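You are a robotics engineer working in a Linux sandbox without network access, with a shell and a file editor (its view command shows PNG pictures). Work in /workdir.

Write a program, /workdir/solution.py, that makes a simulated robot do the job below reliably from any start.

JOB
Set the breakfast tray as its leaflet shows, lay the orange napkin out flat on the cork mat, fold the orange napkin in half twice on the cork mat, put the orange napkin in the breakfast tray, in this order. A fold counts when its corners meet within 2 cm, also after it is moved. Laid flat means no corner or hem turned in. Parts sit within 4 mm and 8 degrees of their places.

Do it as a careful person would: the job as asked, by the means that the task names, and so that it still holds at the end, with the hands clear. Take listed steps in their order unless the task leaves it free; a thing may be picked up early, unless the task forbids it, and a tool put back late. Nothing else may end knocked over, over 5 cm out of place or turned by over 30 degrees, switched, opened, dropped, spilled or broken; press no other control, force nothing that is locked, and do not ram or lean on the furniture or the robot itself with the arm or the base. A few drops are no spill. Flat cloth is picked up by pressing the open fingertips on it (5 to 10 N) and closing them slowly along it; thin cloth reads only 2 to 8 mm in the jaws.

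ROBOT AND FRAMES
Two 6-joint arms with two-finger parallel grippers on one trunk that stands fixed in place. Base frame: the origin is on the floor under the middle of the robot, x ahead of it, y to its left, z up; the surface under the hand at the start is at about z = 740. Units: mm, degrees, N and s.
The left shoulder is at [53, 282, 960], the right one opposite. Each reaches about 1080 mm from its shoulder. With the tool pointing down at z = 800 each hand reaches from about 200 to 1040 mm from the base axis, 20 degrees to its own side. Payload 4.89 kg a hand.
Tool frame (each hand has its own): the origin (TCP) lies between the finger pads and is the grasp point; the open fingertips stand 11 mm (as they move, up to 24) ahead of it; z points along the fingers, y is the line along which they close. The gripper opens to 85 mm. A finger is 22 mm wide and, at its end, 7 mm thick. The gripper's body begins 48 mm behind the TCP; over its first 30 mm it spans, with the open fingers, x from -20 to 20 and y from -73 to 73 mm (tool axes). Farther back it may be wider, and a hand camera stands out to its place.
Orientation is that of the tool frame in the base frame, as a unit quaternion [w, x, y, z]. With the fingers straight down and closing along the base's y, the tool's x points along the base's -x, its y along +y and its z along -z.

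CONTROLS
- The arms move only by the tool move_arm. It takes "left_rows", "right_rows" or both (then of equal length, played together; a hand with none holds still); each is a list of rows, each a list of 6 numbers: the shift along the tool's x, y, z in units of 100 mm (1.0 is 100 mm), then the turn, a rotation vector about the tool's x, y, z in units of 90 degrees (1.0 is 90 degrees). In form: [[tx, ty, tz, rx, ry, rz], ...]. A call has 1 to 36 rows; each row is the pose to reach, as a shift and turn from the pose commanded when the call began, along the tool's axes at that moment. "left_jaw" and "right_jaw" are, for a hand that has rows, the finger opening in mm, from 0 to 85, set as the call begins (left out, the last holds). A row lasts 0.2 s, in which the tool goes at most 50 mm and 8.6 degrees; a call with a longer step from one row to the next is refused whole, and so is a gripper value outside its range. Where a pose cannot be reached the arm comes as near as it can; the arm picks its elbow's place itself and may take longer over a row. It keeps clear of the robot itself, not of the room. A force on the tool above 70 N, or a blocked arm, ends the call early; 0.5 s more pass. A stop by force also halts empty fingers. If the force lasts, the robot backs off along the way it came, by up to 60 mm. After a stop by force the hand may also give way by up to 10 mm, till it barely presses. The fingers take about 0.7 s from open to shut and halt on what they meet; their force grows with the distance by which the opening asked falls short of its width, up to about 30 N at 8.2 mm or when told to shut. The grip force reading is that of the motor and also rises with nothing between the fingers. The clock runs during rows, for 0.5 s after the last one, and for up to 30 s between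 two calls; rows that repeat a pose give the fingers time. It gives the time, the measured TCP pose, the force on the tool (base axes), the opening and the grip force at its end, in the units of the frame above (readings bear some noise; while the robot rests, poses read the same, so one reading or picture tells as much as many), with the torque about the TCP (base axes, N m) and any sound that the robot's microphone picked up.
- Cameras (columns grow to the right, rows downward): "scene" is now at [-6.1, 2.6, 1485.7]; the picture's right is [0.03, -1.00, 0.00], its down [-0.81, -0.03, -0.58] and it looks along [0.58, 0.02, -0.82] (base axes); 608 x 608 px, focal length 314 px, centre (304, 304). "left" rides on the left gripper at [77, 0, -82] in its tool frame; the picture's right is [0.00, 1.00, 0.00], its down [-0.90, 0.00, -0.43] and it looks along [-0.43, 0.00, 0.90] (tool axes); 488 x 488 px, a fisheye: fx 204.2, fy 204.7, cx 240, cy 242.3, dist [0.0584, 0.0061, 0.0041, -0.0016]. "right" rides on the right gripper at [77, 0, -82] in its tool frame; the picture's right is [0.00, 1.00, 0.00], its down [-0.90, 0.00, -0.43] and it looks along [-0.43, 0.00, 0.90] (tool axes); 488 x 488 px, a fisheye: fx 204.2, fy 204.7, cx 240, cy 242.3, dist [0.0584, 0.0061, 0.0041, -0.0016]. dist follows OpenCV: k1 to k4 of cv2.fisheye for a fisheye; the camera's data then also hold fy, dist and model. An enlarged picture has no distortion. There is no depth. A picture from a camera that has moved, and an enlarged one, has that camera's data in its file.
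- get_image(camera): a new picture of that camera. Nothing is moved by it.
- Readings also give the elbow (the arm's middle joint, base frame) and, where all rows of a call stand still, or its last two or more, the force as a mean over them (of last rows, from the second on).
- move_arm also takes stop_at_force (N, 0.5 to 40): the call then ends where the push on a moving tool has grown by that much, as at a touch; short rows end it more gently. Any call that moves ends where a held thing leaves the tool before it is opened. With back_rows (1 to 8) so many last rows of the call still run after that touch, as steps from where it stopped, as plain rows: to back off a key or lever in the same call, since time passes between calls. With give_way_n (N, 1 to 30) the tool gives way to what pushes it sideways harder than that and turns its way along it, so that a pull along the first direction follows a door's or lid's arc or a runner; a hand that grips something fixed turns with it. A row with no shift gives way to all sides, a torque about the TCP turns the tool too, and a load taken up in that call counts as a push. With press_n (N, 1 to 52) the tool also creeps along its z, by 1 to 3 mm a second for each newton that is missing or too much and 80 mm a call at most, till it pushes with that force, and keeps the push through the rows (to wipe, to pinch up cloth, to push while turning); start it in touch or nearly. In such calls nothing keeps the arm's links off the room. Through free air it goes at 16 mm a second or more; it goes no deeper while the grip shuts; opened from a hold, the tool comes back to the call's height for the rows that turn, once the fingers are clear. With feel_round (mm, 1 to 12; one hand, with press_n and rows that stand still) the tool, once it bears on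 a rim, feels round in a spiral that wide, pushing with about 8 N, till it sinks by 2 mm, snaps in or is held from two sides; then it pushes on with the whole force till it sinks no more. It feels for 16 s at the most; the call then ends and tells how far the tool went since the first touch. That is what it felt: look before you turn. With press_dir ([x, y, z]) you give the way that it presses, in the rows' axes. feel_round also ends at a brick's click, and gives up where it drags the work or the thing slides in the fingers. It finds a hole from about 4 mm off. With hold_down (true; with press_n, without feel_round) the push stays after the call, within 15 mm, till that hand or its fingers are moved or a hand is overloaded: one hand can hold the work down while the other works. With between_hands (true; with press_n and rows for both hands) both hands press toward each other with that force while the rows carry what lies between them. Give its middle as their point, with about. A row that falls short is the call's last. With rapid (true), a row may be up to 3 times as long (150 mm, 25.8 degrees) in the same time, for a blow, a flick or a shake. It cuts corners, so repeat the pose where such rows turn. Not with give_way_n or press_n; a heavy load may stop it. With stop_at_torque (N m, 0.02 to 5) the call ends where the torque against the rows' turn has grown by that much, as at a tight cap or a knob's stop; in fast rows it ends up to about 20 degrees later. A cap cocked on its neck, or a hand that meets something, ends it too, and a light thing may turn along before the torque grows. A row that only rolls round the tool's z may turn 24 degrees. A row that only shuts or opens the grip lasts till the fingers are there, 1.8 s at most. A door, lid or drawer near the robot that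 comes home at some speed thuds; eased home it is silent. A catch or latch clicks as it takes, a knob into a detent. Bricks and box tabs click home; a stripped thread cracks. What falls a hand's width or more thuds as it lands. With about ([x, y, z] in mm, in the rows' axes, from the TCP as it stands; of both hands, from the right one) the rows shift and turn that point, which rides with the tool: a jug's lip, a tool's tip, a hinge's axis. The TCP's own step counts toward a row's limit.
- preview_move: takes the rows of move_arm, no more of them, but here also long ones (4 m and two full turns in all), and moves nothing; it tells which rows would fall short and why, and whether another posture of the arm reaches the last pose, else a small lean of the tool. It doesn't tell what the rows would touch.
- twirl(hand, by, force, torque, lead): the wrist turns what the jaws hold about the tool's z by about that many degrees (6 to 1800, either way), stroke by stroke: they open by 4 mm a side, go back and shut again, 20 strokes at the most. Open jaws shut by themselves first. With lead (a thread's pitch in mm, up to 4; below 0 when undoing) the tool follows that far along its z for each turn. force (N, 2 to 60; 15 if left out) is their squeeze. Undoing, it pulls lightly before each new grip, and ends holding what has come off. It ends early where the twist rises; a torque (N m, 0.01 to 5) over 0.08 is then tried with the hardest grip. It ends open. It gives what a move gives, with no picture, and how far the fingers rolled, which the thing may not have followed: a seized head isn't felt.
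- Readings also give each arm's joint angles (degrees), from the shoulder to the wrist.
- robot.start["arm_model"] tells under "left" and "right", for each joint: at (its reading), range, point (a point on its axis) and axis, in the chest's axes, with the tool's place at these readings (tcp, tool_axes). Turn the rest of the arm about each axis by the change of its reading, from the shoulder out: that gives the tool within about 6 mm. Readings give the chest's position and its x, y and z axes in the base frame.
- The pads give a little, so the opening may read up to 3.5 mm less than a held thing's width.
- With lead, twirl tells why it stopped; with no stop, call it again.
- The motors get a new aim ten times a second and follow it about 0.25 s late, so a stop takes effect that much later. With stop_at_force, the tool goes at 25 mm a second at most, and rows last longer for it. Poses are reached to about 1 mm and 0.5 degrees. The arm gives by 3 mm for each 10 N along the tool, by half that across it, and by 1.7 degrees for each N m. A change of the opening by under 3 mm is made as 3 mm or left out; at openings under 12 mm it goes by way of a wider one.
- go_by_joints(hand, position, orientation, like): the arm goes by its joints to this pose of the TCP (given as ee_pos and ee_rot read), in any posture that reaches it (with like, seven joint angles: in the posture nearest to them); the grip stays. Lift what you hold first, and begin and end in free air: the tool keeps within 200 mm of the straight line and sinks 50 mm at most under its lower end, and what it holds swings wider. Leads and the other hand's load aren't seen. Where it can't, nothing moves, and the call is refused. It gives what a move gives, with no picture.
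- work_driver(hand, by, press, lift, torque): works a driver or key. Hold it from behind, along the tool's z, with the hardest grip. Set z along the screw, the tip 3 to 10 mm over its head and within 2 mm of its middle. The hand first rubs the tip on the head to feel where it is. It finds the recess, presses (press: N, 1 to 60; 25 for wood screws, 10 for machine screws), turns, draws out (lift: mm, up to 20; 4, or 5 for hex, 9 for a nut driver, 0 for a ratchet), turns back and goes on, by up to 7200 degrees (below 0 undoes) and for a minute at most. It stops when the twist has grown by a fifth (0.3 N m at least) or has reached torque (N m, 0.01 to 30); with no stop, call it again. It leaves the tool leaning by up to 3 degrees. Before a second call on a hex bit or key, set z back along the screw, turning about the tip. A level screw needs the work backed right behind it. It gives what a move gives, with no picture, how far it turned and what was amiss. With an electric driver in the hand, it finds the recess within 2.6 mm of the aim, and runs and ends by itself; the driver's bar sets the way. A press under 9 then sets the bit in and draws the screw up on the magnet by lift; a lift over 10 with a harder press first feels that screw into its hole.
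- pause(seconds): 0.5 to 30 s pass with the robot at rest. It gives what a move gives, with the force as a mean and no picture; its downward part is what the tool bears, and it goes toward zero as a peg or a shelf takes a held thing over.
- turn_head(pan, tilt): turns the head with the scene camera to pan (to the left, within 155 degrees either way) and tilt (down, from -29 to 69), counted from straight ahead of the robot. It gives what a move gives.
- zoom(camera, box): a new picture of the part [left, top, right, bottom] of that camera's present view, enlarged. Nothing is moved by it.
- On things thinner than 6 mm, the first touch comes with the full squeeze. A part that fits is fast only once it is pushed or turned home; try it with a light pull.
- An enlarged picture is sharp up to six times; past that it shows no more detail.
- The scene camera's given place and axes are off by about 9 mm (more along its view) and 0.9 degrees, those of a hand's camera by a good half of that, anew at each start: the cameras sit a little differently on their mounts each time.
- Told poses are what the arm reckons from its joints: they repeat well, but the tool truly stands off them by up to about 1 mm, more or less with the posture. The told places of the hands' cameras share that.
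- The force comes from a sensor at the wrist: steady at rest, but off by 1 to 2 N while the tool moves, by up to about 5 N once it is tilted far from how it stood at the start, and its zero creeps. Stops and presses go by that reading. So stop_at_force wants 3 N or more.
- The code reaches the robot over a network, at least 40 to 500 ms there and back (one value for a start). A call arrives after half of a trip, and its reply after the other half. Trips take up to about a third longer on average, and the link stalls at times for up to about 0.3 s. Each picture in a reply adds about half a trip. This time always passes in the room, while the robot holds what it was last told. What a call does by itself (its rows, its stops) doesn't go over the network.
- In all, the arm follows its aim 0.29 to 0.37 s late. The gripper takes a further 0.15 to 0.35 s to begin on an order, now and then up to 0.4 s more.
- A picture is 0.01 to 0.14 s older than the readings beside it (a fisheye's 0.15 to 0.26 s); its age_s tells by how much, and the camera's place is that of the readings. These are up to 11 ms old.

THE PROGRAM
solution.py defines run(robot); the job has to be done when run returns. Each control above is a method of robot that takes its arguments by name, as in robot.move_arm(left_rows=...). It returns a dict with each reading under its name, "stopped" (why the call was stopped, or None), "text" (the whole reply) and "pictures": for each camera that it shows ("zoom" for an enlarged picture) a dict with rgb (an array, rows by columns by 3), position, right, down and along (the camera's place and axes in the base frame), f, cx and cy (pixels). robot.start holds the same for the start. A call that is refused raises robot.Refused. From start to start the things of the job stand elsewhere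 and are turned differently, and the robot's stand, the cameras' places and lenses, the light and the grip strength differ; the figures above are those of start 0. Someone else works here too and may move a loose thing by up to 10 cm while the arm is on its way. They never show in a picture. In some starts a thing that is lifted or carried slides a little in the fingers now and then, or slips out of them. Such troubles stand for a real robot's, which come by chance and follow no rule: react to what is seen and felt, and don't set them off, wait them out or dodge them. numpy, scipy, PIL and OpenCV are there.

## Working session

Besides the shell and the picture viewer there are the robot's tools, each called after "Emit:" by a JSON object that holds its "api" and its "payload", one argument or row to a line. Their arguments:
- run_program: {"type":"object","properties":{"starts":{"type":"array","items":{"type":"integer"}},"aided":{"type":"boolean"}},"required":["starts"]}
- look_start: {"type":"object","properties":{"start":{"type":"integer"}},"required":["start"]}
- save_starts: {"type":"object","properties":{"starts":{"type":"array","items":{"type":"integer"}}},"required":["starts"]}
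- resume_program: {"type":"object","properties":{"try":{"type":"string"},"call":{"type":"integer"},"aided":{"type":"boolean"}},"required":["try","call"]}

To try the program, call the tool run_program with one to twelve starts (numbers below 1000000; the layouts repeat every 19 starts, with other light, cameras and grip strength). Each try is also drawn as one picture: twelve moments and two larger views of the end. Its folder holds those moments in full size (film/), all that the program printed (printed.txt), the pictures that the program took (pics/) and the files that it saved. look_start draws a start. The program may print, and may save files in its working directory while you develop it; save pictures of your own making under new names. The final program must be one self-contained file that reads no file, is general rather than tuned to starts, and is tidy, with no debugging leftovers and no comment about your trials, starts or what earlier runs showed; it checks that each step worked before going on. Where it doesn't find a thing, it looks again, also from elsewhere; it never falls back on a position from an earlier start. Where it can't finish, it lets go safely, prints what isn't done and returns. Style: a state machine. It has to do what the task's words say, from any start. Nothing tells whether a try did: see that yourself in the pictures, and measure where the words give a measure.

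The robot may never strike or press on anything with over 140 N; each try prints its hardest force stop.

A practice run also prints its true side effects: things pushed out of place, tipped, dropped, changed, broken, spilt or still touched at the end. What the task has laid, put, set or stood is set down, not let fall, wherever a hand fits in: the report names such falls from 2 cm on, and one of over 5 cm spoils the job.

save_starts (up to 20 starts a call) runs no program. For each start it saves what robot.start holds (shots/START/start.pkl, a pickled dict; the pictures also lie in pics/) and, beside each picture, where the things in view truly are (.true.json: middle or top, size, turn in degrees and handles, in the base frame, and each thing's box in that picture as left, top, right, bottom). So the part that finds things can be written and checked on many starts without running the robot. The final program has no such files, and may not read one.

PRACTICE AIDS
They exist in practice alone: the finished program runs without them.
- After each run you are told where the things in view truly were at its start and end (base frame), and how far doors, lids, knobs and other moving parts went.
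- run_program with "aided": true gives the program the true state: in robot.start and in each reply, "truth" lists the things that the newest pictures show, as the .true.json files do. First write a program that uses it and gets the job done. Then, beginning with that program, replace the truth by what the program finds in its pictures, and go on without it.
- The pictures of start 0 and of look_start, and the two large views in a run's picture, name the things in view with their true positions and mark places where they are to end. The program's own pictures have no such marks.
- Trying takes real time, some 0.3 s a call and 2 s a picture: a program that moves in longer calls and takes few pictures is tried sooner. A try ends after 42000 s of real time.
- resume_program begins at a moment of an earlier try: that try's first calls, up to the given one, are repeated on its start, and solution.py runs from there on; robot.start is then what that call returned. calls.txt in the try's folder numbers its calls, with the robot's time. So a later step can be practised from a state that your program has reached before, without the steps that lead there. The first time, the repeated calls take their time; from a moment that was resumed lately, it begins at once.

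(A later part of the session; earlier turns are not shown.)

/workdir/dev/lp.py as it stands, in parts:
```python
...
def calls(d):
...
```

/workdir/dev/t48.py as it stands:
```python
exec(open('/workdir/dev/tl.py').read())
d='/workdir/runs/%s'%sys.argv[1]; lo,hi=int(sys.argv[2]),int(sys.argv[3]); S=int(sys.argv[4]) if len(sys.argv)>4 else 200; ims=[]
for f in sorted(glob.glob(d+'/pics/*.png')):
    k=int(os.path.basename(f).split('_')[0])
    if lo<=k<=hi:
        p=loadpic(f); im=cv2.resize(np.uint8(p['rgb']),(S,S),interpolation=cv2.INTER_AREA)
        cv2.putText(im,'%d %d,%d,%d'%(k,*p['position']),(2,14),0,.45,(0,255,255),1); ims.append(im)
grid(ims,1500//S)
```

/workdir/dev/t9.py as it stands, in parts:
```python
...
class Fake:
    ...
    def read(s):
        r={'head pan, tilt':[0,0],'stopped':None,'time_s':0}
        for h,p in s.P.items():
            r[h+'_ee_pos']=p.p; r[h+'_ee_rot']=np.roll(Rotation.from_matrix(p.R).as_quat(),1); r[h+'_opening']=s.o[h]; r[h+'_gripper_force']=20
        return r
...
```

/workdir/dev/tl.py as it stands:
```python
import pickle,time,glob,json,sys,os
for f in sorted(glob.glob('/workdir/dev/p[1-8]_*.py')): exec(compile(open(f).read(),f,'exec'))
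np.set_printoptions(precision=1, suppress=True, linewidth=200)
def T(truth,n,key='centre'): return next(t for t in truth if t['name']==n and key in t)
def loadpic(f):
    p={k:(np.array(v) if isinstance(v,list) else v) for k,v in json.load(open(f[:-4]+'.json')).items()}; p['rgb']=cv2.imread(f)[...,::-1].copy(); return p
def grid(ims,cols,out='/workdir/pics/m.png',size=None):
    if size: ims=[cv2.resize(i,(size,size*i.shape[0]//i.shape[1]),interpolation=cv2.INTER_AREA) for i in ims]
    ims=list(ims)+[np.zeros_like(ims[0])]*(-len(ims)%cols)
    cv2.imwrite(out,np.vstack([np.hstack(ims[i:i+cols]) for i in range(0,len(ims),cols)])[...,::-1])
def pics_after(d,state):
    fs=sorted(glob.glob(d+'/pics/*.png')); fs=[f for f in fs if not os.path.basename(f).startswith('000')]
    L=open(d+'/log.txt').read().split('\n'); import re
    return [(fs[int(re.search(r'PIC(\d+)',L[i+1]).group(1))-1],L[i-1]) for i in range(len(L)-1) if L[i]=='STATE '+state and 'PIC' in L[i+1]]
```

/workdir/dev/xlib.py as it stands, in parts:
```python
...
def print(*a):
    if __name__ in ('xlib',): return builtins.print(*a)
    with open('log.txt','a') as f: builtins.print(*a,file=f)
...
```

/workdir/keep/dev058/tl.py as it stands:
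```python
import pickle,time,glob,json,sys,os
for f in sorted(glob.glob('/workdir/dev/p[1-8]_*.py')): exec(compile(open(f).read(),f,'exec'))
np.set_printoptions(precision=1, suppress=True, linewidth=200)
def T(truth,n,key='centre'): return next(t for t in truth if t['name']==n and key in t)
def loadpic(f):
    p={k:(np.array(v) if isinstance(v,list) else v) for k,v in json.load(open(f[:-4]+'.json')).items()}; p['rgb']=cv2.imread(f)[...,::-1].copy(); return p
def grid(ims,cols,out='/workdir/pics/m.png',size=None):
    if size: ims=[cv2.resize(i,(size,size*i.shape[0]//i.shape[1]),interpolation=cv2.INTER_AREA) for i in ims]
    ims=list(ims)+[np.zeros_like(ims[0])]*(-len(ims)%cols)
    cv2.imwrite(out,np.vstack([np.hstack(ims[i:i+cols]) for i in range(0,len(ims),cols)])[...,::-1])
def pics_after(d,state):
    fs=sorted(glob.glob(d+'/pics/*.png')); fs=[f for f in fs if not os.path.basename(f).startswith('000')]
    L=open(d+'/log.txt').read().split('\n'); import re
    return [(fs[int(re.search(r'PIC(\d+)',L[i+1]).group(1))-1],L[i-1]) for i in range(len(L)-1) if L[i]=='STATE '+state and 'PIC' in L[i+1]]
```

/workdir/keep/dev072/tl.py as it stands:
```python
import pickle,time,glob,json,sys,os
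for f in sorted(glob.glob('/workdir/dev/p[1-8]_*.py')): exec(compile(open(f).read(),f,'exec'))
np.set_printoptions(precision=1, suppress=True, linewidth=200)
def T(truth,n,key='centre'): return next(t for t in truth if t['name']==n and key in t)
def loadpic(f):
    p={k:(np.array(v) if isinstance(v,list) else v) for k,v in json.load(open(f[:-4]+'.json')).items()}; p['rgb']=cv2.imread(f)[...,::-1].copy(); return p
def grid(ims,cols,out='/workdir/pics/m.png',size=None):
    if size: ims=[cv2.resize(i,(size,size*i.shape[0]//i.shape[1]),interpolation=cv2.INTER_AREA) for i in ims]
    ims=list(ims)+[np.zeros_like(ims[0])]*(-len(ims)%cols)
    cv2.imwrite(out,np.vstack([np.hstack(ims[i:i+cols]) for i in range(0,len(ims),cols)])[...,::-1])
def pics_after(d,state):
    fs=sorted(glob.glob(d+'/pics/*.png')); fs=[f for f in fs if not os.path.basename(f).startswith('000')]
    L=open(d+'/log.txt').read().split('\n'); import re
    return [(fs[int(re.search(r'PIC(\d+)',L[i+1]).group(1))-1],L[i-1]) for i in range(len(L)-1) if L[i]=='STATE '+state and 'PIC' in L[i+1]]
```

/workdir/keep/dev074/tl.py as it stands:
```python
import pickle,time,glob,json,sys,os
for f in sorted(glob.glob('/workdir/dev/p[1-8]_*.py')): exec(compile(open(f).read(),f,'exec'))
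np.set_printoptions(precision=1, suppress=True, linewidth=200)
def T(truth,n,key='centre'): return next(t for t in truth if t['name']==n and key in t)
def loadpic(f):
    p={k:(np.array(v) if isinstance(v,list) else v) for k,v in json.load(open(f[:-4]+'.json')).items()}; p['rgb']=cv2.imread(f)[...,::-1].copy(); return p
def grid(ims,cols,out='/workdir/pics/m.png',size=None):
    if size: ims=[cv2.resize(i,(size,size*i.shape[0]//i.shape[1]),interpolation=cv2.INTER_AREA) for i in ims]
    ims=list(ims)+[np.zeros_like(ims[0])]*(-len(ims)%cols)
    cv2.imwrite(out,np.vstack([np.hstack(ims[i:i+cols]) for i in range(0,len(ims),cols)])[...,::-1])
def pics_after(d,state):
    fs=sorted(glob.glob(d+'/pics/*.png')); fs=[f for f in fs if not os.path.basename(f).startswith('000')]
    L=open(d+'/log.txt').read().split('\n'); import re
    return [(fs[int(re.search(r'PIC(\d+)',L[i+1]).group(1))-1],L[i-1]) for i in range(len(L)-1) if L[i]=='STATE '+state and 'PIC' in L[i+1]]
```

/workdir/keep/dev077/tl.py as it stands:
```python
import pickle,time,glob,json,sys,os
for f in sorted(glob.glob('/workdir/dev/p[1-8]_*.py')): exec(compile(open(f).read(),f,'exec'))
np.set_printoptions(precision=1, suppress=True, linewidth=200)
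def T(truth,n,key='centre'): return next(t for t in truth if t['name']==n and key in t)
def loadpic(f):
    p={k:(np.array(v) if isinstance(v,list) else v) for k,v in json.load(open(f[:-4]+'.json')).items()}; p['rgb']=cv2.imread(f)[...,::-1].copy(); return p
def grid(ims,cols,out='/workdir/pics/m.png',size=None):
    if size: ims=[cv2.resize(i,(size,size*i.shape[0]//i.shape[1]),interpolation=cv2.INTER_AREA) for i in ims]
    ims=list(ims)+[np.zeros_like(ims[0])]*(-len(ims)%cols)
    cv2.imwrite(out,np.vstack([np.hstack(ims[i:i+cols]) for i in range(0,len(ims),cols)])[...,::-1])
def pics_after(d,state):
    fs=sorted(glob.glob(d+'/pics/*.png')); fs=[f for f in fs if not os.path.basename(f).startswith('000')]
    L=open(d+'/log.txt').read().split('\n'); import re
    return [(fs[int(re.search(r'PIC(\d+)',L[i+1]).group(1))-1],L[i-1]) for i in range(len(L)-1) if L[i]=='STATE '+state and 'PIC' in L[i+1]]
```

```bash
cd /workdir; sed -n 60,66p runs/084_start384/calls.txt | cut -c1-200; for s in $(seq 373 384); do echo -n "$s: "; grep -i -c "slip\|left the\|thud\|fell\|stopped" runs/084_start$s/calls.txt; done; grep -i -h "slip\|left the\|thud\|fell\|stopped" runs/084_start*/calls.txt | cut -c1-160 | head -8; python3 - <<'EOF'
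import re
for s in range(373,385):
    L=open('/workdir/runs/084_start%d/calls.txt'%s).read().splitlines()
    print(s,len(L),end=' | ')
EOF
echo; python3 dev/t48.py 082_start361 0 0 100 >/dev/null; python3 dev/t48.py 084_start384 310 400 250
```

```text
60 90.6 s zoom
61 93.6 s move_arm
62 94.1 s zoom
63 98.1 s move_arm
64 99.5 s move_arm
65 101.1 s move_arm
66 101.3 s zoom
373: 0
374: 0
375: 0
376: 0
377: 0
378: 0
379: 0
380: 0
381: 0
382: 0
383: 0
384: 0
373 417 | 374 561 | 375 365 | 376 354 | 377 306 | 378 299 | 379 387 | 380 357 | 381 329 | 382 314 | 383 438 | 384 536 | 
```

View /workdir/pics/m.png

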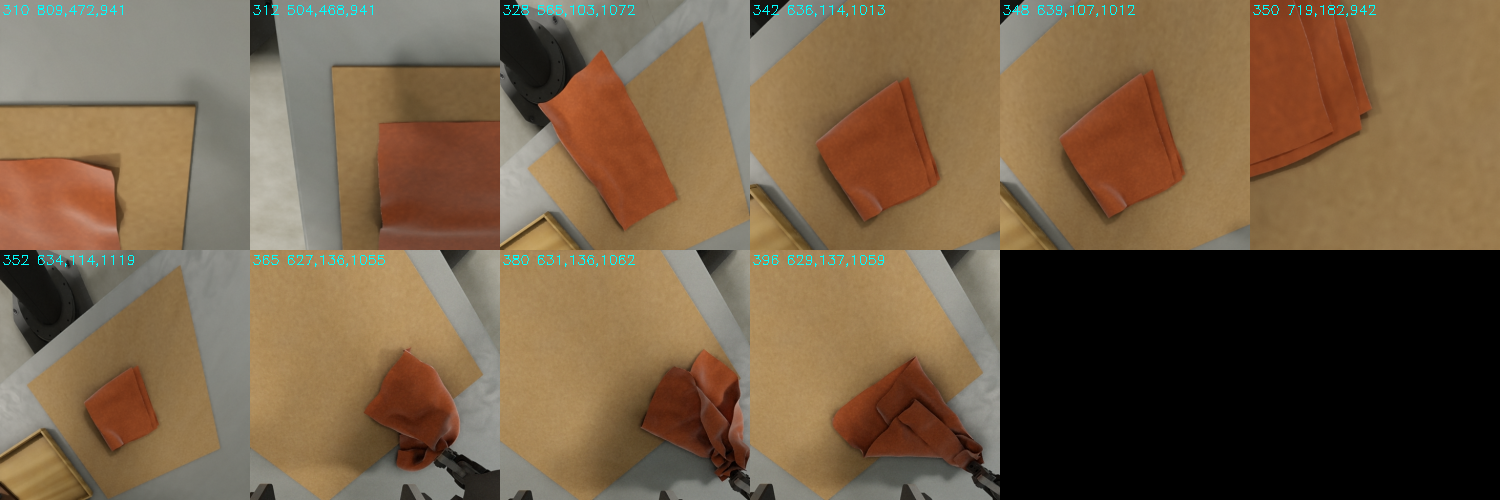

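View /workdir/runs/084_start384/film.png

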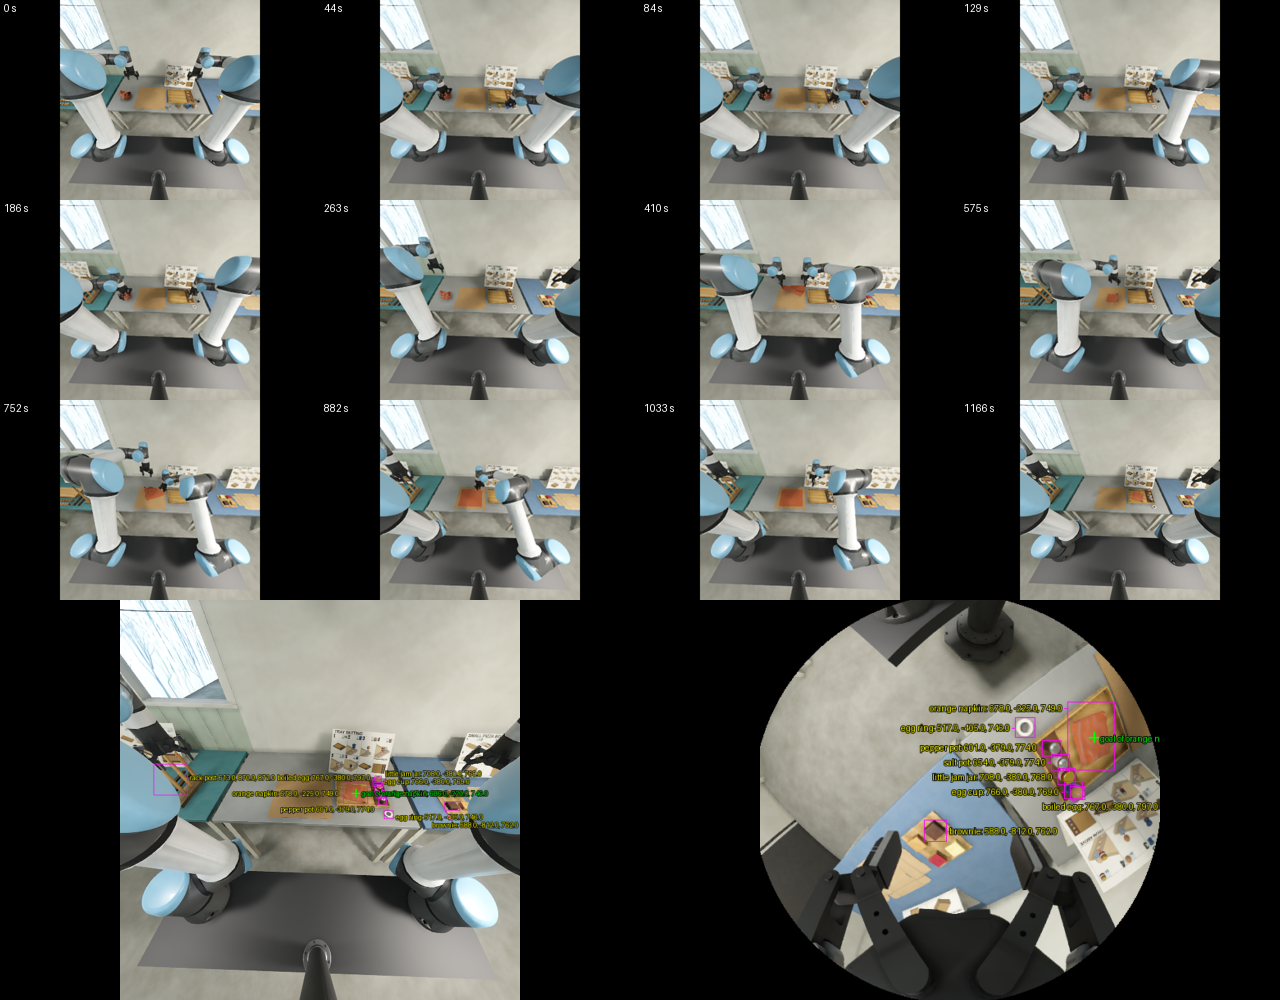

